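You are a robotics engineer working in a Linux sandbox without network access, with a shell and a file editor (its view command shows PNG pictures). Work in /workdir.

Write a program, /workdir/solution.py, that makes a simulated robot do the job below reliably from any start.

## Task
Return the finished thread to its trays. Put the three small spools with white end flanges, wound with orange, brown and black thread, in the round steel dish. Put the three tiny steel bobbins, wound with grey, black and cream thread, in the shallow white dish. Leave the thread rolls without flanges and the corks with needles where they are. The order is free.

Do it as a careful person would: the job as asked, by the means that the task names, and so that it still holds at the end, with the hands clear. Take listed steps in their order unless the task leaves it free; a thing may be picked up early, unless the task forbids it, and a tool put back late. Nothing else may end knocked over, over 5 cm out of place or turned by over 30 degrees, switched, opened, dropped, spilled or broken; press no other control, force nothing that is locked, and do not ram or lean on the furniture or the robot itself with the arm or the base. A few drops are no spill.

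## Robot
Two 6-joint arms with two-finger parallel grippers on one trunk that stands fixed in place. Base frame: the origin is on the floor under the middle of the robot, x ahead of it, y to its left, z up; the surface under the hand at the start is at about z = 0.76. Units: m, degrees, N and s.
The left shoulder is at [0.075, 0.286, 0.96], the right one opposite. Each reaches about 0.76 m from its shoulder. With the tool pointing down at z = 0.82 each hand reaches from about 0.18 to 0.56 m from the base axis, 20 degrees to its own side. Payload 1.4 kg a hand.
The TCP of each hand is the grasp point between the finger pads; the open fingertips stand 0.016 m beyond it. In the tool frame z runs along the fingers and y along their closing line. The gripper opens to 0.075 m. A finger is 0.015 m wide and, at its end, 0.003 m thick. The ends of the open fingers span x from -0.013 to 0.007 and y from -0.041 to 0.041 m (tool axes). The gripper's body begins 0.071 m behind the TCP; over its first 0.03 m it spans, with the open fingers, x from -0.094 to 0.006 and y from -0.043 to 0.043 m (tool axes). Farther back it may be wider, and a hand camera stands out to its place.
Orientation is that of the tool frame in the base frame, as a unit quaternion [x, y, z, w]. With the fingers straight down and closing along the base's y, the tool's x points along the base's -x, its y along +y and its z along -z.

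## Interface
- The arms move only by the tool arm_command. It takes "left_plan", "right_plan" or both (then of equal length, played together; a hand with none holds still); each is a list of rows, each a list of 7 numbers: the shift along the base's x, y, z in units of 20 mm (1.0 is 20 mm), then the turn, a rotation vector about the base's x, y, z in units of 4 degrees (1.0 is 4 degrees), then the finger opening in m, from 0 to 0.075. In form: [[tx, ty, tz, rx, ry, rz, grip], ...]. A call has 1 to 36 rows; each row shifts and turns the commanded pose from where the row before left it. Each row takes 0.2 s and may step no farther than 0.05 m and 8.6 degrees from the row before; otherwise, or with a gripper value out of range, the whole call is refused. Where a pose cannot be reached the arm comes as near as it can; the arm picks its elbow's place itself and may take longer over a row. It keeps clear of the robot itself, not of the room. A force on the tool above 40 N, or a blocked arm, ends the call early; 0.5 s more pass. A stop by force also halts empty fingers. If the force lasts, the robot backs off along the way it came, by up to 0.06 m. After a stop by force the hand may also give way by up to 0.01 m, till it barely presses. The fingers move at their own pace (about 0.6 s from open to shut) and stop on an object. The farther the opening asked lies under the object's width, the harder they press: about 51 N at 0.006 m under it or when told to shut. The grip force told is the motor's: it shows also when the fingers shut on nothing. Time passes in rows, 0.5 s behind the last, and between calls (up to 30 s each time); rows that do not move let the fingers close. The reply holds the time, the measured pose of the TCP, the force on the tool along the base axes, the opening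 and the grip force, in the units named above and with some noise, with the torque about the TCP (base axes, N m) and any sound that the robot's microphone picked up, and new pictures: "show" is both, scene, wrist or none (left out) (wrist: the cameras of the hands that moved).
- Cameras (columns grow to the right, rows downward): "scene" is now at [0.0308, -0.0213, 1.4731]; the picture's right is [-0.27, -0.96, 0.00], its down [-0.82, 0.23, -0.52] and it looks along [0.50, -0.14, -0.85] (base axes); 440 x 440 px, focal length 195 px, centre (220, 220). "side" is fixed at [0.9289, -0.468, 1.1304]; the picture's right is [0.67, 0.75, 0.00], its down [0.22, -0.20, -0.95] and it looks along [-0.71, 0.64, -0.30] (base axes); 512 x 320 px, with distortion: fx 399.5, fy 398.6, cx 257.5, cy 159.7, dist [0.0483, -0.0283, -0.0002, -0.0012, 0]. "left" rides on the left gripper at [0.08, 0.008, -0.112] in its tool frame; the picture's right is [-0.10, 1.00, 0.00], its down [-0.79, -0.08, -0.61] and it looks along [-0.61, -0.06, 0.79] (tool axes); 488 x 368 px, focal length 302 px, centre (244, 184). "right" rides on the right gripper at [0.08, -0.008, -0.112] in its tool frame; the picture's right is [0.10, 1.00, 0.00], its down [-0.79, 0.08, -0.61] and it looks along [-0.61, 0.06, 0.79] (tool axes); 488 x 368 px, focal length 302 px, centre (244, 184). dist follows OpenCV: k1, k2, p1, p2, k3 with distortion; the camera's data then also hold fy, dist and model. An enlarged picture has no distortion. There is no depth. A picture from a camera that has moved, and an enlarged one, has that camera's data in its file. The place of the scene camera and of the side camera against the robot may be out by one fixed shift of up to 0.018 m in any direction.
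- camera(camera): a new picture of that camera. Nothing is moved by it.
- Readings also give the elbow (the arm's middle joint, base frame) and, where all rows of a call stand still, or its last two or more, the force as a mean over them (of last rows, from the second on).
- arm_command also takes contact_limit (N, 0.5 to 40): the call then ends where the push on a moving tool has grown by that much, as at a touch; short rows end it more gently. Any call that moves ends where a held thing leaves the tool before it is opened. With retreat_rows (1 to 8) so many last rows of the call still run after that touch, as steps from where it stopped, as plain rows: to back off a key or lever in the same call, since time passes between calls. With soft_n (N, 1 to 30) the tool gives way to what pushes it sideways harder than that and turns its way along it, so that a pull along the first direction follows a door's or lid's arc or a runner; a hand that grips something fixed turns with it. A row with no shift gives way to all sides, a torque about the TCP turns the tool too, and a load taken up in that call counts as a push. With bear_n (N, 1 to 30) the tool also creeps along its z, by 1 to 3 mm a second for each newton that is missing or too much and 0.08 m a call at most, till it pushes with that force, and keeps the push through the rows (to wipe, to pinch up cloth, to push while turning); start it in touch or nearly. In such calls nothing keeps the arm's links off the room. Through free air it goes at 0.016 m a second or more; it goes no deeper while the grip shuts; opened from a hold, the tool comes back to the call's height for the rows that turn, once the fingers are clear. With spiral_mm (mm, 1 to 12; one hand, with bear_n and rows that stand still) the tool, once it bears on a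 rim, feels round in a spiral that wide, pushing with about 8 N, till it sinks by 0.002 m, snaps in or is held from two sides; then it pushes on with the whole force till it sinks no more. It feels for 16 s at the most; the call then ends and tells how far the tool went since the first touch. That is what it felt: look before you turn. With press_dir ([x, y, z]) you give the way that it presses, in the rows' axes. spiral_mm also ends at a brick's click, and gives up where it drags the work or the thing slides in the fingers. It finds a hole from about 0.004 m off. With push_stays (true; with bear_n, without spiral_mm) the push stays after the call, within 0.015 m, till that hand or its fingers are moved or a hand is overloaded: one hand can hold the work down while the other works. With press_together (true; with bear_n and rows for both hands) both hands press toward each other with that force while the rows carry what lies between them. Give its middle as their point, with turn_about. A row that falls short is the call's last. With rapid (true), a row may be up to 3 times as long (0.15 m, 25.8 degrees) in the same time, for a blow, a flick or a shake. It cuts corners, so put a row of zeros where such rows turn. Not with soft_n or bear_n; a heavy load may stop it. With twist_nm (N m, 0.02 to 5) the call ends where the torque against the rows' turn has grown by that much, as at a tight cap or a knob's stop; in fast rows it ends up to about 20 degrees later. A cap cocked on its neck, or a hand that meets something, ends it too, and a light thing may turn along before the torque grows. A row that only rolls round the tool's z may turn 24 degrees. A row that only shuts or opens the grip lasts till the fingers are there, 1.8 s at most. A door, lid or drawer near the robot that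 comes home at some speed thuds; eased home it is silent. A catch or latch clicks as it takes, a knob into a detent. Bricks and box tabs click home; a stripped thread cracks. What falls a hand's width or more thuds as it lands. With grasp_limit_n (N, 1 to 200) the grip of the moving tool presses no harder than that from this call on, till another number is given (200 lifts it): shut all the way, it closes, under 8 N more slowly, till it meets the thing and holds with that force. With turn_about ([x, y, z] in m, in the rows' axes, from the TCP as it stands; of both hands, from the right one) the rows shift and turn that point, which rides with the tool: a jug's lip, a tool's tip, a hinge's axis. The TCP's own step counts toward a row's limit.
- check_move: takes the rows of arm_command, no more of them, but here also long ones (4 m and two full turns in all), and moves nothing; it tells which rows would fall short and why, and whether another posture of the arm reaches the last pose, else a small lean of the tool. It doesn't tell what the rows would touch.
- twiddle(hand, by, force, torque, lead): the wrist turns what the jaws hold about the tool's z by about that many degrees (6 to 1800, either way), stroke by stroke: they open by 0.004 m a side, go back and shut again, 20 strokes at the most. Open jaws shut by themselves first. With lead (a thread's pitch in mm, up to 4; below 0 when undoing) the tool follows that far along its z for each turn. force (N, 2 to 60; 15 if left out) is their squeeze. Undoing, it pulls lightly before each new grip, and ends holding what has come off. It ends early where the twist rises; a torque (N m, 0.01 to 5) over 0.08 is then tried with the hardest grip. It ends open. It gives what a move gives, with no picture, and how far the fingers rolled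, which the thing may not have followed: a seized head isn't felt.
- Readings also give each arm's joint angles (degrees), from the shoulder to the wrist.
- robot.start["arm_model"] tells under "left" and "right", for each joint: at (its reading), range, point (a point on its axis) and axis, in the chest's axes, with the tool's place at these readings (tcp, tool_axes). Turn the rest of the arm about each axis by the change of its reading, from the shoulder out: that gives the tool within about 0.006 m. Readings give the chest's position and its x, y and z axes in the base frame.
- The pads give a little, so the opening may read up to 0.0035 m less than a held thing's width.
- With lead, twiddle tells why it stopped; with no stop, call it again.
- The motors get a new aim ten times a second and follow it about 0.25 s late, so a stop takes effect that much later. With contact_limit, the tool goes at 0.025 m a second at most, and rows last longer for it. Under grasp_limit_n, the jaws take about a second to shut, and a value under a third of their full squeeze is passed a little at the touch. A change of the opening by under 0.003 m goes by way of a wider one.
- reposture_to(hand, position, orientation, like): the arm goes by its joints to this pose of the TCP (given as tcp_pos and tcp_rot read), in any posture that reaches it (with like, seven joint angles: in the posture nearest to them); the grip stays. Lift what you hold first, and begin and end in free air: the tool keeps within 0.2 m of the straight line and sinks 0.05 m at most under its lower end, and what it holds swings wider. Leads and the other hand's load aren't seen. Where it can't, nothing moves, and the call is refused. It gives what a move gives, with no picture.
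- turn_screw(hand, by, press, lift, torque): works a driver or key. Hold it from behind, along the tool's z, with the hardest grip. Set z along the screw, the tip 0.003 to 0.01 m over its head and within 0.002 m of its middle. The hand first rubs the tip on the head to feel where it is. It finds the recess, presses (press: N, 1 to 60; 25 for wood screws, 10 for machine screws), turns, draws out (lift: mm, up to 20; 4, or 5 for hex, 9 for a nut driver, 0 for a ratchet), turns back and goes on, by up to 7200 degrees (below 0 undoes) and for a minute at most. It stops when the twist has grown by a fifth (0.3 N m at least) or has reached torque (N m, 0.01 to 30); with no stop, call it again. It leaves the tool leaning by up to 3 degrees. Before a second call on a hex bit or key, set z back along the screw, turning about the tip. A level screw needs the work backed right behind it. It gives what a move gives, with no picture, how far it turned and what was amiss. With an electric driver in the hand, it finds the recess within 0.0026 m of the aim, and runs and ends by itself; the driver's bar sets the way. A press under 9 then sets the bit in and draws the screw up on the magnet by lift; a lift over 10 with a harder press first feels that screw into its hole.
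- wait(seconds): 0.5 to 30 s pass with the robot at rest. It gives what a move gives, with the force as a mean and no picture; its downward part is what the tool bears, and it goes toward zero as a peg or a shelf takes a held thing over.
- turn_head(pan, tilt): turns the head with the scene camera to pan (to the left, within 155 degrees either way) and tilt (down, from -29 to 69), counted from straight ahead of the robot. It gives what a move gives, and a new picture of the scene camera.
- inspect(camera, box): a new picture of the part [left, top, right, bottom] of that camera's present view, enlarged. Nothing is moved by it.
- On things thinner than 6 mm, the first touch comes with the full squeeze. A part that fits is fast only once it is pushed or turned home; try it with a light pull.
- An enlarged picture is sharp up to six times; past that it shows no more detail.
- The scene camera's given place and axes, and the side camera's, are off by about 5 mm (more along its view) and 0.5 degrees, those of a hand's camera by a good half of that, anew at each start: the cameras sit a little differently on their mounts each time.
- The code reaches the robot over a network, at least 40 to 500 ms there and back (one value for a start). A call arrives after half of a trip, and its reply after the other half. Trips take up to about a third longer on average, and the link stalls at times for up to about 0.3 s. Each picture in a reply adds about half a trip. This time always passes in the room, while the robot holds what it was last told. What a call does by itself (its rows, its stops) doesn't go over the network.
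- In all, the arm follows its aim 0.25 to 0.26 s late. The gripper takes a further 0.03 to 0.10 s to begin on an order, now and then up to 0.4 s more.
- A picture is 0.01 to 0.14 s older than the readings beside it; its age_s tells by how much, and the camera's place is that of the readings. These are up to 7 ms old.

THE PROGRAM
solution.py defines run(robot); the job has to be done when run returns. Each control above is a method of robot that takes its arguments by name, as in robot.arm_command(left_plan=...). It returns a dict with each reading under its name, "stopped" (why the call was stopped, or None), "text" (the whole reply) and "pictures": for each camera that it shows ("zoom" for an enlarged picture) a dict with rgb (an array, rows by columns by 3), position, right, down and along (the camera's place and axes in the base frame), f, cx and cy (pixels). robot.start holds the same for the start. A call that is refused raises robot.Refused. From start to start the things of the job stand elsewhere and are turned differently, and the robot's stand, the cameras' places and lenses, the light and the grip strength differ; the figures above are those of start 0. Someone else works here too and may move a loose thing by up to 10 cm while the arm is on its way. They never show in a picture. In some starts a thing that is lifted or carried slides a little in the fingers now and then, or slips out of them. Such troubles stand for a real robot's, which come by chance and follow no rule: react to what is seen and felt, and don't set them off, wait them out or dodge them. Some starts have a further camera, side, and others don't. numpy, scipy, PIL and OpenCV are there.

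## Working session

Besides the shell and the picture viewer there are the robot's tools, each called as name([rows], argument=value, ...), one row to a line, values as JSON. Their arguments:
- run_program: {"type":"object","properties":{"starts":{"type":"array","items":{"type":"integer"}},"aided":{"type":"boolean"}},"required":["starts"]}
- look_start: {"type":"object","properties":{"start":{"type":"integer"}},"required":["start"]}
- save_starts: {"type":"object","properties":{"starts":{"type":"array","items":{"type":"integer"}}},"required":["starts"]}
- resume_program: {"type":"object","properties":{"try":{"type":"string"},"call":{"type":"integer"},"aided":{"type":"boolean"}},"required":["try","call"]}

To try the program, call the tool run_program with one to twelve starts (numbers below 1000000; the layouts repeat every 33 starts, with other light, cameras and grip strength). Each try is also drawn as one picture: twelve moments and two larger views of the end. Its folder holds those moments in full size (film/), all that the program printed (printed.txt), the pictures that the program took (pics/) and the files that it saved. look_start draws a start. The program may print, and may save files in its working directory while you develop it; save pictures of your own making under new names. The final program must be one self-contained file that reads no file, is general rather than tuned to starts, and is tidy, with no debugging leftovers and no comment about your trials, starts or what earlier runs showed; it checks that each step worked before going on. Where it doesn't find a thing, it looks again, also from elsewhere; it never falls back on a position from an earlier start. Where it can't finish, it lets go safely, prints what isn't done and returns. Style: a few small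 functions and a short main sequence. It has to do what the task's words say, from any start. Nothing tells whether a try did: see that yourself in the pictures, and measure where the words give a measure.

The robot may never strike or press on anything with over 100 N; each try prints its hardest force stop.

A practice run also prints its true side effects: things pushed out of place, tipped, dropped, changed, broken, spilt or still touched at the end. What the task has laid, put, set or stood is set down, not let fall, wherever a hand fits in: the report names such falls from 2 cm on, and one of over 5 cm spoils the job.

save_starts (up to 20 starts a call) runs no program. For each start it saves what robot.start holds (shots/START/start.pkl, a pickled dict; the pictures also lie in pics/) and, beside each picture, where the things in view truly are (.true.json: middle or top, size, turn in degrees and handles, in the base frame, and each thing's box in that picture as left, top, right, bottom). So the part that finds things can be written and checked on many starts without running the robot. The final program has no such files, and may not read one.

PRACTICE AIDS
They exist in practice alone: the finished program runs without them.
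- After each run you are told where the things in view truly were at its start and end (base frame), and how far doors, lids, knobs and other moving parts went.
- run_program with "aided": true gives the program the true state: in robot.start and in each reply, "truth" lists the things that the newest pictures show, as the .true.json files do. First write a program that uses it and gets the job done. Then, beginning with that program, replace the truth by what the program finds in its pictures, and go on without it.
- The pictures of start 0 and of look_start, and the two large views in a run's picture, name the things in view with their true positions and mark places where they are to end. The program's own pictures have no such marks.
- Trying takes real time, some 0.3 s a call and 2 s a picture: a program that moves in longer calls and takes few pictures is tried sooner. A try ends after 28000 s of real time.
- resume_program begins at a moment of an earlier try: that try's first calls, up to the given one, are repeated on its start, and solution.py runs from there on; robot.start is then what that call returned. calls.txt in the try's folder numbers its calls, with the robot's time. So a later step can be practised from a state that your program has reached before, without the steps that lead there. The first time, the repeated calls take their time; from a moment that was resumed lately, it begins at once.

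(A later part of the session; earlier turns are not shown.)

run_program(starts=[302716,30666,903385,537583,186728,856895,879534,206797,548570,903699])

```text
start 302716: the program ran to its end; ended at 652 s after 304 calls; force stops 0; side effects: none; picture: runs/053_start302716/film.png
truly, at the start (base frame, m): thread spool middle [0.332, -0.053, 0.777], turned -96.0 degrees; bobbin dish middle [0.405, 0.08, 0.781], turned -90.0 degrees; thread spool middle [0.476, -0.048, 0.777], turned -94.0 degrees; thread spool middle [0.411, -0.053, 0.777], turned -96.0 degrees; bobbin middle [0.477, -0.156, 0.77], turned -86.0 degrees; button dish middle [0.54, 0.06, 0.772], turned -90.0 degrees; bobbin middle [0.441, -0.154, 0.77], turned -75.0 degrees; bobbin middle [0.378, -0.148, 0.766], turned 92.0 degrees; sewing needle middle [0.296, -0.161, 0.787], turned 56.0 degrees; sewing needle middle [0.291, -0.152, 0.785], turned 57.0 degrees; sewing needle middle [0.294, -0.166, 0.781], turned 56.0 degrees; sewing needle middle [0.295, -0.158, 0.78], turned 56.0 degrees; sewing needle middle [0.289, -0.171, 0.779], turned 57.0 degrees; sewing needle middle [0.294, -0.148, 0.777], turned 57.0 degrees; sewing needle middle [0.289, -0.162, 0.774], turned 57.0 degrees; sewing needle middle [0.293, -0.153, 0.772], turned 57.0 degrees
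truly, at the end (base frame, m): thread spool middle [0.376, 0.049, 0.791], turned -133.0 degrees; bobbin dish middle [0.405, 0.08, 0.781], turned -90.0 degrees; thread spool middle [0.391, 0.107, 0.791], turned -89.0 degrees; thread spool middle [0.434, 0.058, 0.791], turned 111.0 degrees; bobbin middle [0.527, 0.05, 0.779], turned 108.0 degrees; button dish middle [0.54, 0.06, 0.772], turned -90.0 degrees; bobbin middle [0.537, 0.078, 0.779], turned -100.0 degrees; bobbin middle [0.55, 0.044, 0.774], turned 104.0 degrees; bag lining middle [0.334, 0.366, 0.775], its own corners [[0.227, 0.485, 0.774], [0.232, 0.253, 0.774], [0.425, 0.252, 0.776], [0.42, 0.485, 0.776]], 100% lying open; felt-covered pressing board middle [0.33, 0.37, 0.767], turned -90.0 degrees; zip tape middle [0.304, -0.361, 0.763], turned to -0.0 degrees (shut 0.0, open 100.0); zip tape middle [0.301, -0.339, 0.762], turned to 0.0 degrees (shut 0.0, open 100.0); zip tape middle [0.319, -0.394, 0.761], turned to 0.0 degrees (shut 0.0, open 100.0); fine metal zip middle [0.367, -0.361, 0.764], turned -90.0 degrees; zip tape middle [0.362, -0.343, 0.762], turned to -0.0 degrees (shut 0.0, open 100.0); zip tape middle [0.346, -0.328, 0.761], turned to -0.0 degrees (shut 0.0, open 100.0)
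truly, parts that move: zip tape turns from 0 (shut) to 100 (open) degrees: -0 at the start, -0 to -0 on the way, -0 at the end; zip tape turns from 0 (shut) to 100 (open) degrees: 0 at the start, 0 to 0 on the way, 0 at the end; zip tape turns from 0 (shut) to 100 (open) degrees: 0 at the start, 0 to 0 on the way, 0 at the end; zip tape turns from 0 (shut) to 100 (open) degrees: -0 at the start, -0 to -0 on the way, -0 at the end; zip tape turns from 0 (shut) to 100 (open) degrees: -0 at the start, -0 to -0 on the way, -0 at the end; zip tape turns from 0 (shut) to 100 (open) degrees: -0.5 at the start, -0.5 to -0.5 on the way, -0.5 at the end; zip tape turns from 0 (shut) to 100 (open) degrees: 0 at the start, 0 to 0 on the way, 0 at the end; zip tape turns from 0 (shut) to 100 (open) degrees: -0 at the start, -0 to -0 on the way, -0 at the end
Done: all spools and bobbins are in their dishes

start 30666: the program ran to its end; ended at 783 s after 325 calls; force stops 0; side effects: none; picture: runs/053_start30666/film.png
truly, at the start (base frame, m): thread spool middle [0.332, -0.003, 0.777], turned -96.0 degrees; bobbin dish middle [0.405, 0.13, 0.781], turned -90.0 degrees; thread spool middle [0.476, 0.002, 0.777], turned -94.0 degrees; thread spool middle [0.411, -0.003, 0.777], turned -96.0 degrees; bobbin middle [0.477, -0.106, 0.77], turned -86.0 degrees; button dish middle [0.54, 0.11, 0.772], turned -90.0 degrees; bobbin middle [0.441, -0.104, 0.77], turned -75.0 degrees; bobbin middle [0.406, -0.079, 0.766], turned -9.0 degrees; sewing needle middle [0.296, -0.111, 0.787], turned 56.0 degrees; sewing needle middle [0.291, -0.102, 0.785], turned 57.0 degrees; sewing needle middle [0.294, -0.116, 0.781], turned 56.0 degrees; sewing needle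 middle [0.289, -0.121, 0.779], turned 57.0 degrees; sewing needle middle [0.295, -0.108, 0.78], turned 56.0 degrees; sewing needle middle [0.294, -0.098, 0.777], turned 57.0 degrees; sewing needle middle [0.289, -0.112, 0.774], turned 57.0 degrees; sewing needle middle [0.293, -0.103, 0.772], turned 57.0 degrees
truly, at the end (base frame, m): thread spool middle [0.377, 0.107, 0.791], turned 42.0 degrees; bobbin dish middle [0.405, 0.13, 0.781], turned -90.0 degrees; thread spool middle [0.401, 0.162, 0.791], turned 56.0 degrees; thread spool middle [0.43, 0.114, 0.791], turned 118.0 degrees; bobbin middle [0.558, 0.125, 0.778], turned -42.0 degrees; button dish middle [0.54, 0.11, 0.772], turned -90.0 degrees; bobbin middle [0.518, 0.108, 0.778], turned 48.0 degrees; bobbin middle [0.538, 0.091, 0.774], turned -79.0 degrees; zip tape middle [0.319, -0.344, 0.761], turned to 0.0 degrees (shut 0.0, open 100.0); zip pull middle [0.273, -0.341, 0.765], turned to -0.0 degrees (shut 0.0, open 165.0); zip tape middle [0.379, -0.352, 0.762], turned to -0.0 degrees (shut 0.0, open 100.0); zip tape middle [0.304, -0.311, 0.763], turned to -0.0 degrees (shut 0.0, open 100.0); fine metal zip middle [0.367, -0.311, 0.764], turned -90.0 degrees; bag lining middle [0.334, 0.416, 0.775], its own corners [[0.227, 0.535, 0.774], [0.232, 0.303, 0.774], [0.425, 0.302, 0.776], [0.42, 0.535, 0.776]], 100% lying open; zip tape middle [0.259, -0.342, 0.762], turned to 0.0 degrees (shut 0.0, open 100.0); zip tape middle [0.301, -0.289, 0.762], turned to 0.0 degrees (shut 0.0, open 100.0)
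truly, parts that move: zip tape turns from 0 (shut) to 100 (open) degrees: 0 at the start, 0 to 0 on the way, 0 at the end; zip tape turns from 0 (shut) to 100 (open) degrees: -0 at the start, -0 to -0 on the way, -0 at the end; zip tape turns from 0 (shut) to 100 (open) degrees: -0 at the start, -0 to -0 on the way, -0 at the end; zip tape turns from 0 (shut) to 100 (open) degrees: 0 at the start, 0 to 0 on the way, 0 at the end; zip tape turns from 0 (shut) to 100 (open) degrees: -0 at the start, -0 to -0 on the way, -0 at the end; zip pull turns from 0 (shut) to 165 (open) degrees: -0 at the start, -0 to -0 on the way, -0 at the end; zip slider slides from 0 (shut) to 312 (open) mm: -0 at the start, -0 to -0 on the way, -0 at the end; zip tape turns from 0 (shut) to 100 (open) degrees: 0 at the start, 0 to 0.8 on the way, 0.8 at the end
Looking again: something is in the fingers' way
Done: all spools and bobbins are in their dishes

start 903385: the program ran to its end; ended at 819 s after 339 calls; force stops 0; side effects: none; picture: runs/053_start903385/film.png
truly, at the start (base frame, m): thread spool middle [0.332, -0.003, 0.777], turned -96.0 degrees; bobbin dish middle [0.405, 0.13, 0.781], turned -90.0 degrees; thread spool middle [0.476, 0.002, 0.777], turned -94.0 degrees; thread spool middle [0.411, -0.003, 0.777], turned -96.0 degrees; bobbin middle [0.477, -0.106, 0.77], turned -86.0 degrees; button dish middle [0.54, 0.11, 0.772], turned -90.0 degrees; bobbin middle [0.441, -0.104, 0.77], turned -75.0 degrees; bobbin middle [0.377, -0.094, 0.766], turned 178.0 degrees; sewing needle middle [0.296, -0.111, 0.787], turned 56.0 degrees; sewing needle middle [0.291, -0.102, 0.785], turned 57.0 degrees; sewing needle middle [0.294, -0.116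, 0.781], turned 56.0 degrees; sewing needle middle [0.289, -0.121, 0.779], turned 57.0 degrees; sewing needle middle [0.295, -0.108, 0.78], turned 56.0 degrees; sewing needle middle [0.294, -0.098, 0.777], turned 57.0 degrees; sewing needle middle [0.289, -0.112, 0.774], turned 57.0 degrees; sewing needle middle [0.293, -0.103, 0.772], turned 57.0 degrees
truly, at the end (base frame, m): thread spool middle [0.382, 0.159, 0.791], turned -53.0 degrees; bobbin dish middle [0.405, 0.13, 0.781], turned -90.0 degrees; thread spool middle [0.429, 0.134, 0.791], turned -88.0 degrees; thread spool middle [0.385, 0.104, 0.791], turned -162.0 degrees; bobbin middle [0.518, 0.104, 0.778], turned -24.0 degrees; button dish middle [0.54, 0.11, 0.772], turned -90.0 degrees; bobbin middle [0.564, 0.109, 0.775], turned 158.0 degrees; bobbin middle [0.529, 0.125, 0.774], turned -134.0 degrees; zip tape middle [0.319, -0.344, 0.761], turned to 0.0 degrees (shut 0.0, open 100.0); zip tape middle [0.379, -0.352, 0.762], turned to -0.0 degrees (shut 0.0, open 100.0); zip pull middle [0.273, -0.341, 0.765], turned to -0.0 degrees (shut 0.0, open 165.0); zip tape middle [0.304, -0.311, 0.763], turned to -0.0 degrees (shut 0.0, open 100.0); bag lining middle [0.334, 0.416, 0.775], its own corners [[0.227, 0.535, 0.774], [0.232, 0.303, 0.774], [0.425, 0.302, 0.776], [0.42, 0.535, 0.776]], 100% lying open; fine metal zip middle [0.367, -0.311, 0.764], turned -90.0 degrees; zip slider middle [0.262, -0.341, 0.762], slid to -0.0 (shut 0.0, open 0.312); zip tape middle [0.259, -0.342, 0.762], turned to 0.0 degrees (shut 0.0, open 100.0)
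truly, parts that move: zip tape turns from 0 (shut) to 100 (open) degrees: 0 at the start, 0 to 0 on the way, 0 at the end; zip tape turns from 0 (shut) to 100 (open) degrees: -0 at the start, -0 to -0 on the way, -0 at the end; zip tape turns from 0 (shut) to 100 (open) degrees: -0 at the start, -0 to -0 on the way, -0 at the end; zip tape turns from 0 (shut) to 100 (open) degrees: 0 at the start, 0 to 0 on the way, 0 at the end; zip tape turns from 0 (shut) to 100 (open) degrees: -0 at the start, -0 to -0 on the way, -0 at the end; zip pull turns from 0 (shut) to 165 (open) degrees: -0 at the start, -0 to -0 on the way, -0 at the end; zip slider slides from 0 (shut) to 312 (open) mm: -0 at the start, -0 to -0 on the way, -0 at the end; zip tape turns from 0 (shut) to 100 (open) degrees: 0 at the start, 0 to 0 on the way, 0 at the end
Looking again: the fingers are empty
Done: all spools and bobbins are in their dishes

start 537583: the program ran to its end; ended at 681 s after 298 calls; force stops 0; side effects: none; picture: runs/053_start537583/film.png
truly, at the start (base frame, m): thread spool middle [0.332, -0.003, 0.777], turned -96.0 degrees; bobbin dish middle [0.405, 0.13, 0.781], turned -90.0 degrees; thread spool middle [0.476, 0.002, 0.777], turned -94.0 degrees; thread spool middle [0.411, -0.003, 0.777], turned -96.0 degrees; bobbin middle [0.477, -0.106, 0.77], turned -86.0 degrees; button dish middle [0.54, 0.11, 0.772], turned -90.0 degrees; bobbin middle [0.441, -0.104, 0.77], turned -75.0 degrees; bobbin middle [0.393, -0.1, 0.766], turned -79.0 degrees; sewing needle middle [0.296, -0.111, 0.787], turned 56.0 degrees; sewing needle middle [0.292, -0.102, 0.785], turned 57.0 degrees; sewing needle middle [0.294, -0.116, 0.781], turned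 56.0 degrees; sewing needle middle [0.289, -0.121, 0.779], turned 57.0 degrees; sewing needle middle [0.295, -0.108, 0.78], turned 56.0 degrees; printed needle cork middle [0.245, -0.111, 0.775], turned 64.0 degrees; sewing needle middle [0.294, -0.098, 0.777], turned 57.0 degrees; sewing needle middle [0.29, -0.112, 0.774], turned 57.0 degrees
truly, at the end (base frame, m): thread spool middle [0.407, 0.173, 0.791], turned 84.0 degrees; bobbin dish middle [0.405, 0.13, 0.781], turned -90.0 degrees; thread spool middle [0.421, 0.109, 0.791], turned -140.0 degrees; thread spool middle [0.365, 0.134, 0.791], turned 158.0 degrees; bobbin middle [0.546, 0.132, 0.779], turned -30.0 degrees; button dish middle [0.534, 0.115, 0.772], turned -106.0 degrees; bobbin middle [0.522, 0.098, 0.778], turned 83.0 degrees; bobbin middle [0.523, 0.128, 0.774], turned -69.0 degrees; bag lining middle [0.334, 0.416, 0.775], its own corners [[0.227, 0.535, 0.774], [0.232, 0.303, 0.774], [0.425, 0.302, 0.776], [0.42, 0.535, 0.776]], 100% lying open; felt-covered pressing board middle [0.33, 0.42, 0.767], turned -90.0 degrees; zip tape middle [0.319, -0.344, 0.761], turned to 0.0 degrees (shut 0.0, open 100.0); zip tape middle [0.304, -0.311, 0.763], turned to -0.0 degrees (shut 0.0, open 100.0); zip tape middle [0.379, -0.351, 0.762], turned to -0.0 degrees (shut 0.0, open 100.0); fine metal zip middle [0.367, -0.311, 0.764], turned -90.0 degrees; zip pull middle [0.273, -0.341, 0.765], turned to -0.0 degrees (shut 0.0, open 165.0); zip tape middle [0.363, -0.293, 0.762], turned to -0.0 degrees (shut 0.0, open 100.0)
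truly, parts that move: zip tape turns from 0 (shut) to 100 (open) degrees: 0 at the start, 0 to 0 on the way, 0 at the end; zip tape turns from 0 (shut) to 100 (open) degrees: -0 at the start, -0 to -0 on the way, -0 at the end; zip pull turns from 0 (shut) to 165 (open) degrees: -0 at the start, -0 to -0 on the way, -0 at the end; zip tape turns from 0 (shut) to 100 (open) degrees: -0 at the start, -0 to -0 on the way, -0 at the end; zip slider slides from 0 (shut) to 312 (open) mm: -0 at the start, -0 to -0 on the way, -0 at the end; zip tape turns from 0 (shut) to 100 (open) degrees: 0 at the start, 0 to 0 on the way, 0 at the end; zip tape turns from 0 (shut) to 100 (open) degrees: -0 at the start, -0 to -0 on the way, -0 at the end; zip tape turns from 0 (shut) to 100 (open) degrees: -0.2 at the start, -0.2 to -0.2 on the way, -0.2 at the end
Done: all spools and bobbins are in their dishes

start 186728: the program ran to its end; ended at 680 s after 317 calls; force stops 0; side effects: none; picture: runs/053_start186728/film.png
truly, at the start (base frame, m): thread spool middle [0.332, -0.053, 0.777], turned -96.0 degrees; bobbin dish middle [0.405, 0.08, 0.781], turned -90.0 degrees; thread spool middle [0.476, -0.048, 0.777], turned -94.0 degrees; thread spool middle [0.411, -0.053, 0.777], turned -96.0 degrees; bobbin middle [0.477, -0.156, 0.77], turned -86.0 degrees; button dish middle [0.54, 0.06, 0.772], turned -90.0 degrees; bobbin middle [0.441, -0.154, 0.77], turned -75.0 degrees; bobbin middle [0.37, -0.153, 0.766], turned -78.0 degrees; sewing needle middle [0.296, -0.161, 0.787], turned 56.0 degrees; sewing needle middle [0.294, -0.166, 0.781], turned 56.0 degrees; sewing needle middle [0.291, -0.152, 0.785], turned 57.0 degrees; sewing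 needle middle [0.289, -0.171, 0.779], turned 57.0 degrees; sewing needle middle [0.295, -0.158, 0.78], turned 56.0 degrees; sewing needle middle [0.294, -0.148, 0.777], turned 57.0 degrees; sewing needle middle [0.289, -0.162, 0.774], turned 57.0 degrees; zip tape middle [0.345, -0.227, 0.762], turned to 0.6 degrees (shut 0.0, open 100.0)
truly, at the end (base frame, m): thread spool middle [0.383, 0.053, 0.791], turned -135.0 degrees; bobbin dish middle [0.405, 0.08, 0.781], turned -90.0 degrees; thread spool middle [0.407, 0.113, 0.791], turned -144.0 degrees; thread spool middle [0.437, 0.067, 0.791], turned 135.0 degrees; bobbin middle [0.526, 0.045, 0.774], turned -132.0 degrees; button dish middle [0.54, 0.06, 0.772], turned -90.0 degrees; bobbin middle [0.533, 0.075, 0.778], turned 154.0 degrees; bobbin middle [0.551, 0.043, 0.774], turned -117.0 degrees; bag lining middle [0.334, 0.366, 0.775], its own corners [[0.227, 0.485, 0.774], [0.232, 0.253, 0.774], [0.425, 0.252, 0.776], [0.42, 0.485, 0.776]], 100% lying open; felt-covered pressing board middle [0.33, 0.37, 0.767], turned -90.0 degrees; zip tape middle [0.304, -0.361, 0.763], turned to -0.0 degrees (shut 0.0, open 100.0); zip tape middle [0.301, -0.339, 0.762], turned to 0.0 degrees (shut 0.0, open 100.0); zip tape middle [0.319, -0.394, 0.761], turned to 0.0 degrees (shut 0.0, open 100.0); fine metal zip middle [0.367, -0.361, 0.764], turned -90.0 degrees; zip tape middle [0.362, -0.343, 0.762], turned to -0.0 degrees (shut 0.0, open 100.0); zip tape middle [0.346, -0.328, 0.761], turned to -0.0 degrees (shut 0.0, open 100.0)
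truly, parts that move: zip tape turns from 0 (shut) to 100 (open) degrees: 0.6 at the start, -3 to 0.6 on the way, -3 at the end; zip tape turns from 0 (shut) to 100 (open) degrees: -0 at the start, -0 to -0 on the way, -0 at the end; zip tape turns from 0 (shut) to 100 (open) degrees: 0 at the start, 0 to 0 on the way, 0 at the end; zip tape turns from 0 (shut) to 100 (open) degrees: -0 at the start, -0 to -0 on the way, -0 at the end; zip tape turns from 0 (shut) to 100 (open) degrees: 0 at the start, 0 to 0 on the way, 0 at the end; zip tape turns from 0 (shut) to 100 (open) degrees: -0 at the start, -0 to -0 on the way, -0 at the end; zip tape turns from 0 (shut) to 100 (open) degrees: -0.5 at the start, -0.5 to -0.5 on the way, -0.5 at the end; zip tape turns from 0 (shut) to 100 (open) degrees: 0 at the start, 0 to 0 on the way, 0 at the end
Done: all spools and bobbins are in their dishes

start 856895: the program ran to its end; ended at 654 s after 290 calls; force stops 0; side effects: none; picture: runs/053_start856895/film.png
truly, at the start (base frame, m): thread spool middle [0.332, -0.003, 0.777], turned -96.0 degrees; bobbin dish middle [0.405, 0.13, 0.781], turned -90.0 degrees; thread spool middle [0.476, 0.002, 0.777], turned -94.0 degrees; thread spool middle [0.411, -0.003, 0.777], turned -96.0 degrees; bobbin middle [0.477, -0.106, 0.77], turned -86.0 degrees; button dish middle [0.54, 0.11, 0.772], turned -90.0 degrees; bobbin middle [0.441, -0.104, 0.77], turned -75.0 degrees; bobbin middle [0.366, -0.084, 0.766], turned -24.0 degrees; sewing needle middle [0.296, -0.111, 0.787], turned 56.0 degrees; sewing needle middle [0.291, -0.102, 0.785], turned 57.0 degrees; sewing needle middle [0.294, -0.116, 0.781], turned 56.0 degrees; sewing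 needle middle [0.289, -0.121, 0.779], turned 57.0 degrees; sewing needle middle [0.295, -0.108, 0.78], turned 56.0 degrees; sewing needle middle [0.289, -0.112, 0.774], turned 57.0 degrees; sewing needle middle [0.294, -0.098, 0.777], turned 57.0 degrees; sewing needle middle [0.293, -0.103, 0.772], turned 57.0 degrees
truly, at the end (base frame, m): thread spool middle [0.402, 0.169, 0.791], turned -98.0 degrees; bobbin dish middle [0.405, 0.13, 0.781], turned -90.0 degrees; thread spool middle [0.379, 0.119, 0.791], turned -136.0 degrees; thread spool middle [0.424, 0.103, 0.791], turned -29.0 degrees; bobbin middle [0.527, 0.115, 0.779], turned 115.0 degrees; button dish middle [0.54, 0.11, 0.772], turned -90.0 degrees; bobbin middle [0.551, 0.127, 0.778], turned 21.0 degrees; bobbin middle [0.539, 0.093, 0.774], turned -66.0 degrees; bag lining middle [0.334, 0.416, 0.775], its own corners [[0.227, 0.535, 0.774], [0.232, 0.303, 0.774], [0.425, 0.302, 0.776], [0.42, 0.535, 0.776]], 100% lying open; felt-covered pressing board middle [0.33, 0.42, 0.767], turned -90.0 degrees; zip tape middle [0.319, -0.344, 0.761], turned to 0.0 degrees (shut 0.0, open 100.0); zip pull middle [0.273, -0.341, 0.765], turned to -0.0 degrees (shut 0.0, open 165.0); zip tape middle [0.379, -0.352, 0.762], turned to -0.0 degrees (shut 0.0, open 100.0); zip tape middle [0.304, -0.311, 0.763], turned to -0.0 degrees (shut 0.0, open 100.0); fine metal zip middle [0.367, -0.311, 0.764], turned -90.0 degrees; zip tape middle [0.259, -0.342, 0.762], turned to 0.0 degrees (shut 0.0, open 100.0)
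truly, parts that move: zip tape turns from 0 (shut) to 100 (open) degrees: 0 at the start, 0 to 0 on the way, 0 at the end; zip tape turns from 0 (shut) to 100 (open) degrees: -0 at the start, -0 to -0 on the way, -0 at the end; zip pull turns from 0 (shut) to 165 (open) degrees: -0 at the start, -0 to -0 on the way, -0 at the end; zip tape turns from 0 (shut) to 100 (open) degrees: -0 at the start, -0 to -0 on the way, -0 at the end; zip tape turns from 0 (shut) to 100 (open) degrees: 0 at the start, 0 to 0 on the way, 0 at the end; zip slider slides from 0 (shut) to 312 (open) mm: -0 at the start, -0 to -0 on the way, -0 at the end; zip tape turns from 0 (shut) to 100 (open) degrees: 0 at the start, 0 to 0 on the way, 0 at the end; zip tape turns from 0 (shut) to 100 (open) degrees: -0 at the start, -0 to -0 on the way, -0 at the end
Done: all spools and bobbins are in their dishes

start 879534: the program ran to its end; ended at 747 s after 314 calls; force stops 0; side effects: none; picture: runs/053_start879534/film.png
truly, at the start (base frame, m): thread spool middle [0.282, -0.053, 0.777], turned -96.0 degrees; bobbin dish middle [0.355, 0.08, 0.781], turned -90.0 degrees; thread spool middle [0.426, -0.048, 0.777], turned -94.0 degrees; thread spool middle [0.361, -0.053, 0.777], turned -96.0 degrees; bobbin middle [0.427, -0.156, 0.77], turned -86.0 degrees; button dish middle [0.49, 0.06, 0.772], turned -90.0 degrees; bobbin middle [0.391, -0.154, 0.77], turned -75.0 degrees; bobbin middle [0.334, -0.155, 0.766], turned 136.0 degrees; zip pull middle [0.362, -0.212, 0.766], turned to -0.0 degrees (shut 0.0, open 165.0); sewing needle middle [0.246, -0.161, 0.787], turned 56.0 degrees; zip tape middle [0.351, -0.23, 0.762], turned to -0.7 degrees (shut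 0.0, open 100.0); zip tape middle [0.295, -0.227, 0.762], turned to 0.6 degrees (shut 0.0, open 100.0); zip tape middle [0.302, -0.247, 0.761], turned to -0.0 degrees (shut 0.0, open 100.0); zip tape middle [0.32, -0.189, 0.762], turned to -0.5 degrees (shut 0.0, open 100.0); sewing needle middle [0.244, -0.166, 0.781], turned 56.0 degrees; antique brass zip middle [0.363, -0.248, 0.761], turned -90.0 degrees
truly, at the end (base frame, m): thread spool middle [0.317, 0.062, 0.791], turned -151.0 degrees; bobbin dish middle [0.355, 0.08, 0.781], turned -90.0 degrees; thread spool middle [0.374, 0.065, 0.791], turned 143.0 degrees; thread spool middle [0.342, 0.115, 0.791], turned 137.0 degrees; bobbin middle [0.474, 0.052, 0.778], turned -38.0 degrees; button dish middle [0.49, 0.06, 0.772], turned -90.0 degrees; bobbin middle [0.496, 0.079, 0.778], turned 145.0 degrees; bobbin middle [0.5, 0.045, 0.774], turned 91.0 degrees; bag lining middle [0.284, 0.366, 0.775], its own corners [[0.177, 0.485, 0.774], [0.182, 0.253, 0.774], [0.375, 0.252, 0.776], [0.37, 0.485, 0.776]], 100% lying open; fine metal zip middle [0.317, -0.361, 0.764], turned -90.0 degrees; zip tape middle [0.312, -0.343, 0.762], turned to -0.0 degrees (shut 0.0, open 100.0); felt-covered pressing board middle [0.28, 0.37, 0.767], turned -90.0 degrees; zip tape middle [0.329, -0.402, 0.762], turned to -0.0 degrees (shut 0.0, open 100.0); zip pull middle [0.378, -0.369, 0.768], turned to -0.0 degrees (shut 0.0, open 165.0); long two-way metal zip middle [0.352, -0.332, 0.761], turned -90.0 degrees; zip tape middle [0.378, -0.371, 0.765], turned to -0.1 degrees (shut 0.0, open 100.0)
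truly, parts that move: zip pull turns from 0 (shut) to 165 (open) degrees: -0 at the start, -0 to -0 on the way, -0 at the end; zip tape turns from 0 (shut) to 100 (open) degrees: -0.7 at the start, -0.8 to -0.7 on the way, -0.8 at the end; zip tape turns from 0 (shut) to 100 (open) degrees: 0.6 at the start, 0.6 to 0.6 on the way, 0.6 at the end; zip tape turns from 0 (shut) to 100 (open) degrees: -0 at the start, -0 to -0 on the way, -0 at the end; zip tape turns from 0 (shut) to 100 (open) degrees: -0.5 at the start, -0.5 to -0.5 on the way, -0.5 at the end; zip tape turns from 0 (shut) to 100 (open) degrees: -0 at the start, -0 to -0 on the way, -0 at the end; zip tape turns from 0 (shut) to 100 (open) degrees: -0 at the start, -0 to -0 on the way, -0 at the end; zip tape turns from 0 (shut) to 100 (open) degrees: -0.1 at the start, -0.1 to -0.1 on the way, -0.1 at the end
Looking again: the bobbin is not where it was
Done: all spools and bobbins are in their dishes

start 206797: the program ran to its end; ended at 678 s after 311 calls; force stops 0; side effects: none; picture: runs/053_start206797/film.png
truly, at the start (base frame, m): thread spool middle [0.332, -0.003, 0.777], turned -96.0 degrees; bobbin dish middle [0.405, 0.13, 0.781], turned -90.0 degrees; thread spool middle [0.476, 0.002, 0.777], turned -94.0 degrees; thread spool middle [0.411, -0.003, 0.777], turned -96.0 degrees; bobbin middle [0.477, -0.106, 0.77], turned -86.0 degrees; button dish middle [0.54, 0.11, 0.772], turned -90.0 degrees; bobbin middle [0.441, -0.104, 0.77], turned -75.0 degrees; bobbin middle [0.387, -0.079, 0.766], turned 138.0 degrees; linen thread roll middle [0.254, -0.005, 0.779], turned -92.0 degrees; sewing needle middle [0.296, -0.111, 0.787], turned 56.0 degrees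; sewing needle middle [0.291, -0.102, 0.785], turned 57.0 degrees; sewing needle middle [0.294, -0.116, 0.781], turned 56.0 degrees; sewing needle middle [0.295, -0.108, 0.78], turned 56.0 degrees; sewing needle middle [0.289, -0.121, 0.779], turned 57.0 degrees; printed needle cork middle [0.245, -0.111, 0.775], turned 64.0 degrees; linen thread roll middle [0.252, -0.062, 0.777], turned -102.0 degrees
truly, at the end (base frame, m): thread spool middle [0.373, 0.153, 0.791], turned 143.0 degrees; bobbin dish middle [0.405, 0.13, 0.781], turned -90.0 degrees; thread spool middle [0.425, 0.141, 0.791], turned -173.0 degrees; thread spool middle [0.387, 0.097, 0.791], turned -94.0 degrees; bobbin middle [0.518, 0.1, 0.774], turned -91.0 degrees; button dish middle [0.54, 0.11, 0.772], turned -90.0 degrees; bobbin middle [0.524, 0.124, 0.779], turned 136.0 degrees; bobbin middle [0.552, 0.115, 0.774], turned -170.0 degrees; bag lining middle [0.334, 0.416, 0.775], its own corners [[0.227, 0.535, 0.774], [0.232, 0.303, 0.774], [0.425, 0.302, 0.776], [0.42, 0.535, 0.776]], 100% lying open; felt-covered pressing board middle [0.33, 0.42, 0.767], turned -90.0 degrees; zip tape middle [0.319, -0.344, 0.761], turned to 0.0 degrees (shut 0.0, open 100.0); zip tape middle [0.379, -0.352, 0.762], turned to -0.0 degrees (shut 0.0, open 100.0); zip tape middle [0.304, -0.311, 0.763], turned to -0.0 degrees (shut 0.0, open 100.0); zip pull middle [0.273, -0.341, 0.765], turned to -0.0 degrees (shut 0.0, open 165.0); fine metal zip middle [0.367, -0.311, 0.764], turned -90.0 degrees; zip tape middle [0.362, -0.293, 0.762], turned to -0.0 degrees (shut 0.0, open 100.0)
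truly, parts that move: zip tape turns from 0 (shut) to 100 (open) degrees: 0 at the start, 0 to 0 on the way, 0 at the end; zip tape turns from 0 (shut) to 100 (open) degrees: -0 at the start, -0 to -0 on the way, -0 at the end; zip pull turns from 0 (shut) to 165 (open) degrees: -0 at the start, -0 to -0 on the way, -0 at the end; zip tape turns from 0 (shut) to 100 (open) degrees: -0 at the start, -0 to -0 on the way, -0 at the end; zip slider slides from 0 (shut) to 312 (open) mm: -0 at the start, -0 to -0 on the way, -0 at the end; zip tape turns from 0 (shut) to 100 (open) degrees: 0 at the start, -0.5 to 0 on the way, -0.5 at the end; zip tape turns from 0 (shut) to 100 (open) degrees: 0 at the start, 0 to 0 on the way, 0 at the end; zip tape turns from 0 (shut) to 100 (open) degrees: -0 at the start, -0 to -0 on the way, -0 at the end
Done: all spools and bobbins are in their dishes

start 548570: the program ran to its end; ended at 752 s after 291 calls; force stops 0; side effects: none; picture: runs/053_start548570/film.png
truly, at the start (base frame, m): thread spool middle [0.382, -0.003, 0.777], turned -96.0 degrees; bobbin dish middle [0.455, 0.13, 0.781], turned -90.0 degrees; thread spool middle [0.526, 0.002, 0.777], turned -94.0 degrees; thread spool middle [0.461, -0.003, 0.777], turned -96.0 degrees; bobbin middle [0.527, -0.106, 0.77], turned -86.0 degrees; button dish middle [0.59, 0.11, 0.772], turned -90.0 degrees; bobbin middle [0.491, -0.104, 0.77], turned -75.0 degrees; bobbin middle [0.451, -0.064, 0.766], turned -164.0 degrees; sewing needle middle [0.346, -0.111, 0.787], turned 56.0 degrees; sewing needle middle [0.341, -0.102, 0.785], turned 57.0 degrees; sewing needle middle [0.344, -0.116, 0.781], turned 56.0 degrees; sewing needle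 middle [0.339, -0.121, 0.779], turned 57.0 degrees; sewing needle middle [0.345, -0.108, 0.78], turned 56.0 degrees; printed needle cork middle [0.295, -0.111, 0.775], turned 64.0 degrees; sewing needle middle [0.344, -0.098, 0.777], turned 57.0 degrees; sewing needle middle [0.339, -0.112, 0.774], turned 57.0 degrees
truly, at the end (base frame, m): thread spool middle [0.43, 0.109, 0.791], turned -137.0 degrees; bobbin dish middle [0.455, 0.13, 0.781], turned -90.0 degrees; thread spool middle [0.484, 0.125, 0.791], turned 167.0 degrees; thread spool middle [0.438, 0.161, 0.791], turned -85.0 degrees; bobbin middle [0.614, 0.101, 0.778], turned 61.0 degrees; button dish middle [0.59, 0.11, 0.772], turned -90.0 degrees; bobbin middle [0.6, 0.129, 0.779], turned -120.0 degrees; bobbin middle [0.582, 0.108, 0.774], turned -175.0 degrees; bag lining middle [0.384, 0.416, 0.775], its own corners [[0.277, 0.535, 0.774], [0.282, 0.303, 0.774], [0.475, 0.302, 0.776], [0.47, 0.535, 0.776]], 100% lying open; felt-covered pressing board middle [0.38, 0.42, 0.767], turned -90.0 degrees; zip pull middle [0.323, -0.341, 0.765], turned to -0.0 degrees (shut 0.0, open 165.0); zip slider middle [0.312, -0.341, 0.762], slid to -0.0 (shut 0.0, open 0.312); zip tape middle [0.309, -0.342, 0.762], turned to 0.0 degrees (shut 0.0, open 100.0); zip tape middle [0.369, -0.344, 0.761], turned to 0.0 degrees (shut 0.0, open 100.0); zip tape middle [0.354, -0.311, 0.763], turned to -0.0 degrees (shut 0.0, open 100.0); zip tape middle [0.286, -0.309, 0.764], turned to 0.0 degrees (shut 0.0, open 100.0)
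truly, parts that move: zip pull turns from 0 (shut) to 165 (open) degrees: -0 at the start, -0 to -0 on the way, -0 at the end; zip slider slides from 0 (shut) to 312 (open) mm: -0 at the start, -0 to -0 on the way, -0 at the end; zip tape turns from 0 (shut) to 100 (open) degrees: 0 at the start, 0 to 0 on the way, 0 at the end; zip tape turns from 0 (shut) to 100 (open) degrees: 0 at the start, 0 to 0 on the way, 0 at the end; zip tape turns from 0 (shut) to 100 (open) degrees: -0 at the start, -0 to -0 on the way, -0 at the end; zip tape turns from 0 (shut) to 100 (open) degrees: 0 at the start, 0 to 0 on the way, 0 at the end; zip tape turns from 0 (shut) to 100 (open) degrees: 0 at the start, 0 to 0 on the way, 0 at the end; zip tape turns from 0 (shut) to 100 (open) degrees: -0 at the start, -0 to -0 on the way, -0 at the end
Done: all spools and bobbins are in their dishes

start 903699: the program ran to its end; ended at 758 s after 296 calls; force stops 0; side effects: none; picture: runs/053_start903699/film.png
truly, at the start (base frame, m): thread spool middle [0.382, -0.003, 0.777], turned -96.0 degrees; bobbin dish middle [0.455, 0.13, 0.781], turned -90.0 degrees; thread spool middle [0.526, 0.002, 0.777], turned -94.0 degrees; thread spool middle [0.461, -0.003, 0.777], turned -96.0 degrees; bobbin middle [0.527, -0.106, 0.77], turned -86.0 degrees; button dish middle [0.59, 0.11, 0.772], turned -90.0 degrees; bobbin middle [0.491, -0.104, 0.77], turned -75.0 degrees; bobbin middle [0.451, -0.062, 0.766], turned -109.0 degrees; sewing needle middle [0.346, -0.111, 0.787], turned 56.0 degrees; sewing needle middle [0.341, -0.102, 0.785], turned 57.0 degrees; sewing needle middle [0.344, -0.116, 0.781], turned 56.0 degrees; sewing needle middle [0.339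, -0.121, 0.779], turned 57.0 degrees; printed needle cork middle [0.295, -0.111, 0.775], turned 64.0 degrees; sewing needle middle [0.345, -0.108, 0.78], turned 56.0 degrees; sewing needle middle [0.339, -0.112, 0.774], turned 57.0 degrees; sewing needle middle [0.344, -0.098, 0.777], turned 57.0 degrees
truly, at the end (base frame, m): thread spool middle [0.45, 0.171, 0.791], turned -80.0 degrees; bobbin dish middle [0.455, 0.13, 0.781], turned -90.0 degrees; thread spool middle [0.434, 0.118, 0.791], turned 141.0 degrees; thread spool middle [0.491, 0.137, 0.791], turned 159.0 degrees; bobbin middle [0.581, 0.102, 0.779], turned 104.0 degrees; button dish middle [0.59, 0.109, 0.772], turned -92.0 degrees; bobbin middle [0.609, 0.123, 0.778], turned -83.0 degrees; bobbin middle [0.579, 0.124, 0.774], turned -116.0 degrees; zip pull middle [0.323, -0.341, 0.765], turned to -0.0 degrees (shut 0.0, open 165.0); zip slider middle [0.312, -0.341, 0.762], slid to -0.0 (shut 0.0, open 0.312); zip tape middle [0.309, -0.342, 0.762], turned to 0.0 degrees (shut 0.0, open 100.0); zip tape middle [0.369, -0.344, 0.761], turned to 0.0 degrees (shut 0.0, open 100.0); zip tape middle [0.354, -0.311, 0.763], turned to -0.0 degrees (shut 0.0, open 100.0); bag lining middle [0.384, 0.416, 0.775], its own corners [[0.277, 0.535, 0.774], [0.282, 0.303, 0.774], [0.475, 0.302, 0.776], [0.47, 0.535, 0.776]], 100% lying open; zip tape middle [0.286, -0.309, 0.764], turned to 0.0 degrees (shut 0.0, open 100.0); zip tape middle [0.351, -0.289, 0.762], turned to 0.0 degrees (shut 0.0, open 100.0)
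truly, parts that move: zip pull turns from 0 (shut) to 165 (open) degrees: -0 at the start, -0 to -0 on the way, -0 at the end; zip slider slides from 0 (shut) to 312 (open) mm: -0 at the start, -0 to -0 on the way, -0 at the end; zip tape turns from 0 (shut) to 100 (open) degrees: 0 at the start, 0 to 0 on the way, 0 at the end; zip tape turns from 0 (shut) to 100 (open) degrees: 0 at the start, 0 to 0 on the way, 0 at the end; zip tape turns from 0 (shut) to 100 (open) degrees: -0 at the start, -0 to -0 on the way, -0 at the end; zip tape turns from 0 (shut) to 100 (open) degrees: 0 at the start, 0 to 0 on the way, 0 at the end; zip tape turns from 0 (shut) to 100 (open) degrees: 0 at the start, 0 to 0 on the way, 0 at the end; zip tape turns from 0 (shut) to 100 (open) degrees: 0 at the start, 0 to 0 on the way, 0 at the end
Done: all spools and bobbins are in their dishes
```

```bash
cd /workdir && cat t92.py t94.py; cat rl.py; ls runs/053_start537583; grep -n "arm_command" runs/053_start537583/calls.txt | head -5; wc runs/053_start537583/calls.txt; ls runs/053_start537583/pics | grep -v json | grep -v zoom | tr '\n' ' '
```

```text
import sys,glob,cv2,numpy as np
from kp import mont
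run=sys.argv[1]; a,b=int(sys.argv[2]),int(sys.argv[3])
ims=[]
for f in sorted(glob.glob(f'runs/{run}/pics/*_left.png')+glob.glob(f'runs/{run}/pics/*_right.png')):
    n=int(f.split('/')[-1][:3])
    if a<=n<=b:
        im=cv2.imread(f);im=np.uint8(255*(im/255)**.7);cv2.putText(im,f.split('/')[-1],(4,360),0,.55,(0,255,255),1);ims.append(im)
mont(ims,'v/a.png',3,1.1)
import sys,glob,json,cv2,numpy as np
from kp import *
run=sys.argv[1]
fs=sorted(glob.glob(f'runs/{run}/pics/*.png'))
groups=[];g=None
for f in fs:
    if 'zoom' in f:
        j=json.load(open(f[:-4]+'.json'));j['rgb']=cv2.imread(f)[...,::-1].copy();g.append(View.of(j))
    elif 'scene' in f: g=[];groups.append(g)
groups=[g for g in groups if g][::2]
ims=[];d0=None
for i,g in enumerate(groups):
    t=top_view(g);d=find_dish(WHITE_DISH,[t]);d0=d0 or d;print(i,(d.centre-d0.centre)*1e3)
    c=t.project(d0.centre).astype(int)
    if i>=int(sys.argv[2]):ims.append(cv2.resize(t.rgb[max(c[1]-100,0):c[1]+280,c[0]-130:c[0]+130,::-1],None,fx=1.5,fy=1.5,interpolation=cv2.INTER_CUBIC))
mont(ims[:4],'v/a.png',4,1)
import pickle,glob,cv2,numpy as np
def load(run):
    d=glob.glob(f'runs/{run}')[0];f=open(d+'/log.pkl','rb');L=[]
    while True:
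        try:L.append(pickle.load(f))
        except EOFError:break
    files={k:iter(sorted(glob.glob(f'{d}/pics/*_{k}.png'),key=lambda p:int(p.split('/')[-1].split('_')[0]))) for k in('left','right','scene','side','zoom')}
    for _,_,r in L:
        if isinstance(r,dict):
            for k,v in r['pictures'].items(): v['file']=next(files[k],None)
    return d,L
def pic(L,n):
    r=dict(L[n][2]);r['pictures']={k:dict(v,rgb=cv2.imread(v['file'])[...,::-1].copy()) for k,v in r['pictures'].items()}
    return r
calls.txt
film
film.png
pics
printed.txt
solution.py
1:1 6.2 s arm_command
2:2 10.6 s arm_command
21:21 50.5 s arm_command
22:22 53.1 s arm_command
23:23 54.0 s arm_command
 298 1192 6531 runs/053_start537583/calls.txt
000_left.png 000_right.png 000_scene.png 000_side.png 004_scene.png 013_scene.png 025_left.png 028_left.png 032_left.png 044_left.png 046_left.png 061_scene.png 070_scene.png 082_left.png 085_left.png 087_left.png 097_left.png 100_left.png 113_scene.png 122_scene.png 134_left.png 136_left.png 139_left.png 147_left.png 149_left.png 162_scene.png 171_scene.png 183_left.png 185_left.png 188_left.png 196_left.png 199_left.png 211_scene.png 220_scene.png 232_right.png 234_right.png 237_right.png 246_right.png 248_right.png 263_scene.png 272_scene.png 284_left.png 286_left.png 288_left.png 299_left.png 301_left.png 315_scene.png 324_scene.png 
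```

View /workdir/runs/053_start537583/film.png

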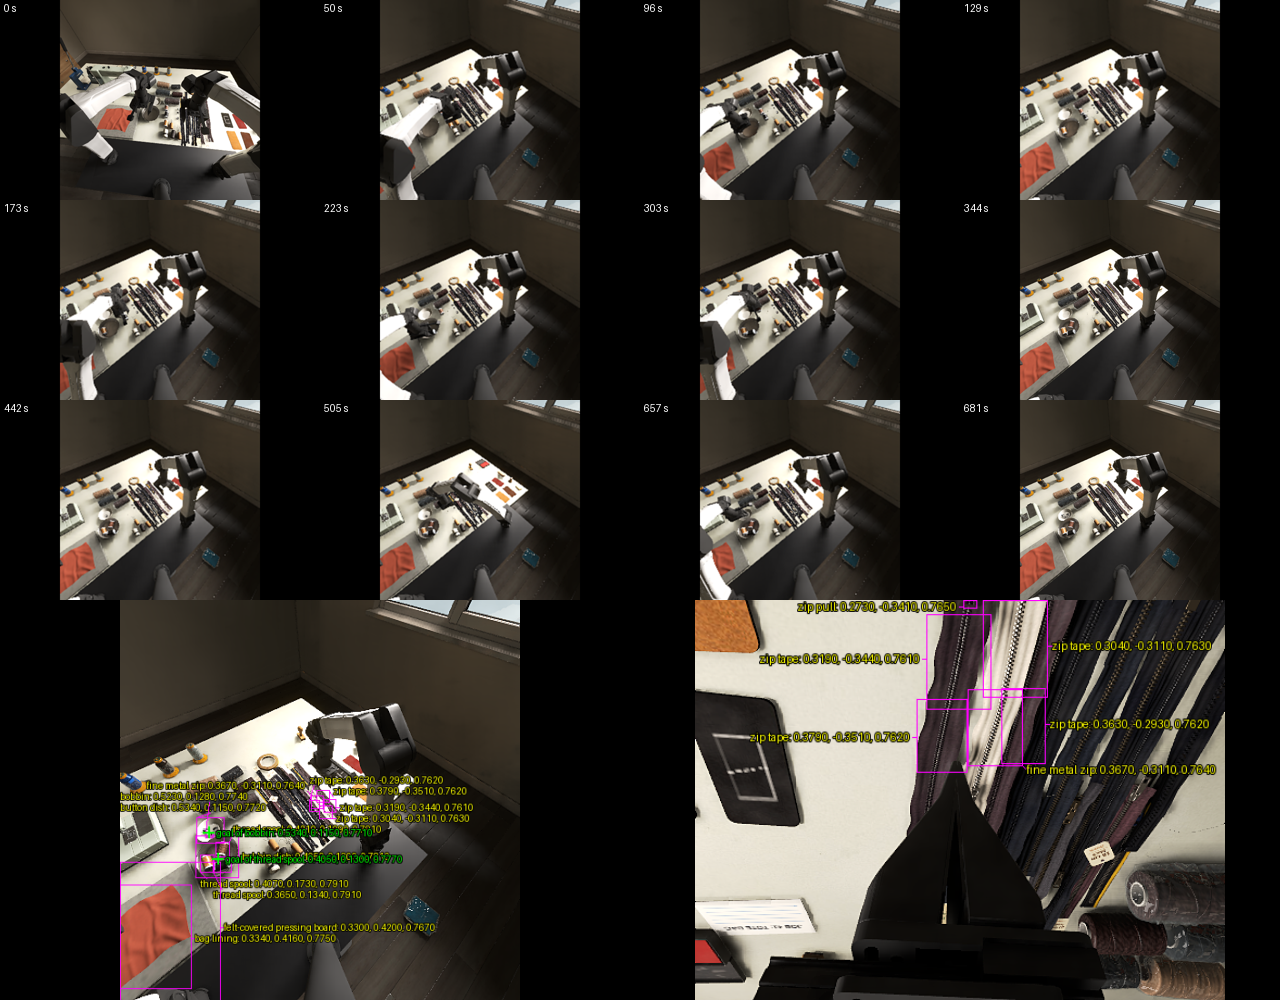

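```bash
cd /workdir && python3 t94.py 053_start537583 3 && cp v/a.png v/b.png && python3 t92.py 053_start537583 188 301
```

```text
0 [0. 0. 0.]
1 [-0.1 -0.1 -0. ]
2 [ 0.  -0.1  0. ]
3 [ 0.  -0.1  0. ]
4 [ 0. -0. -0.]
5 [-6.6  6.   0. ]
6 [-6.6  6.   0.1]
```

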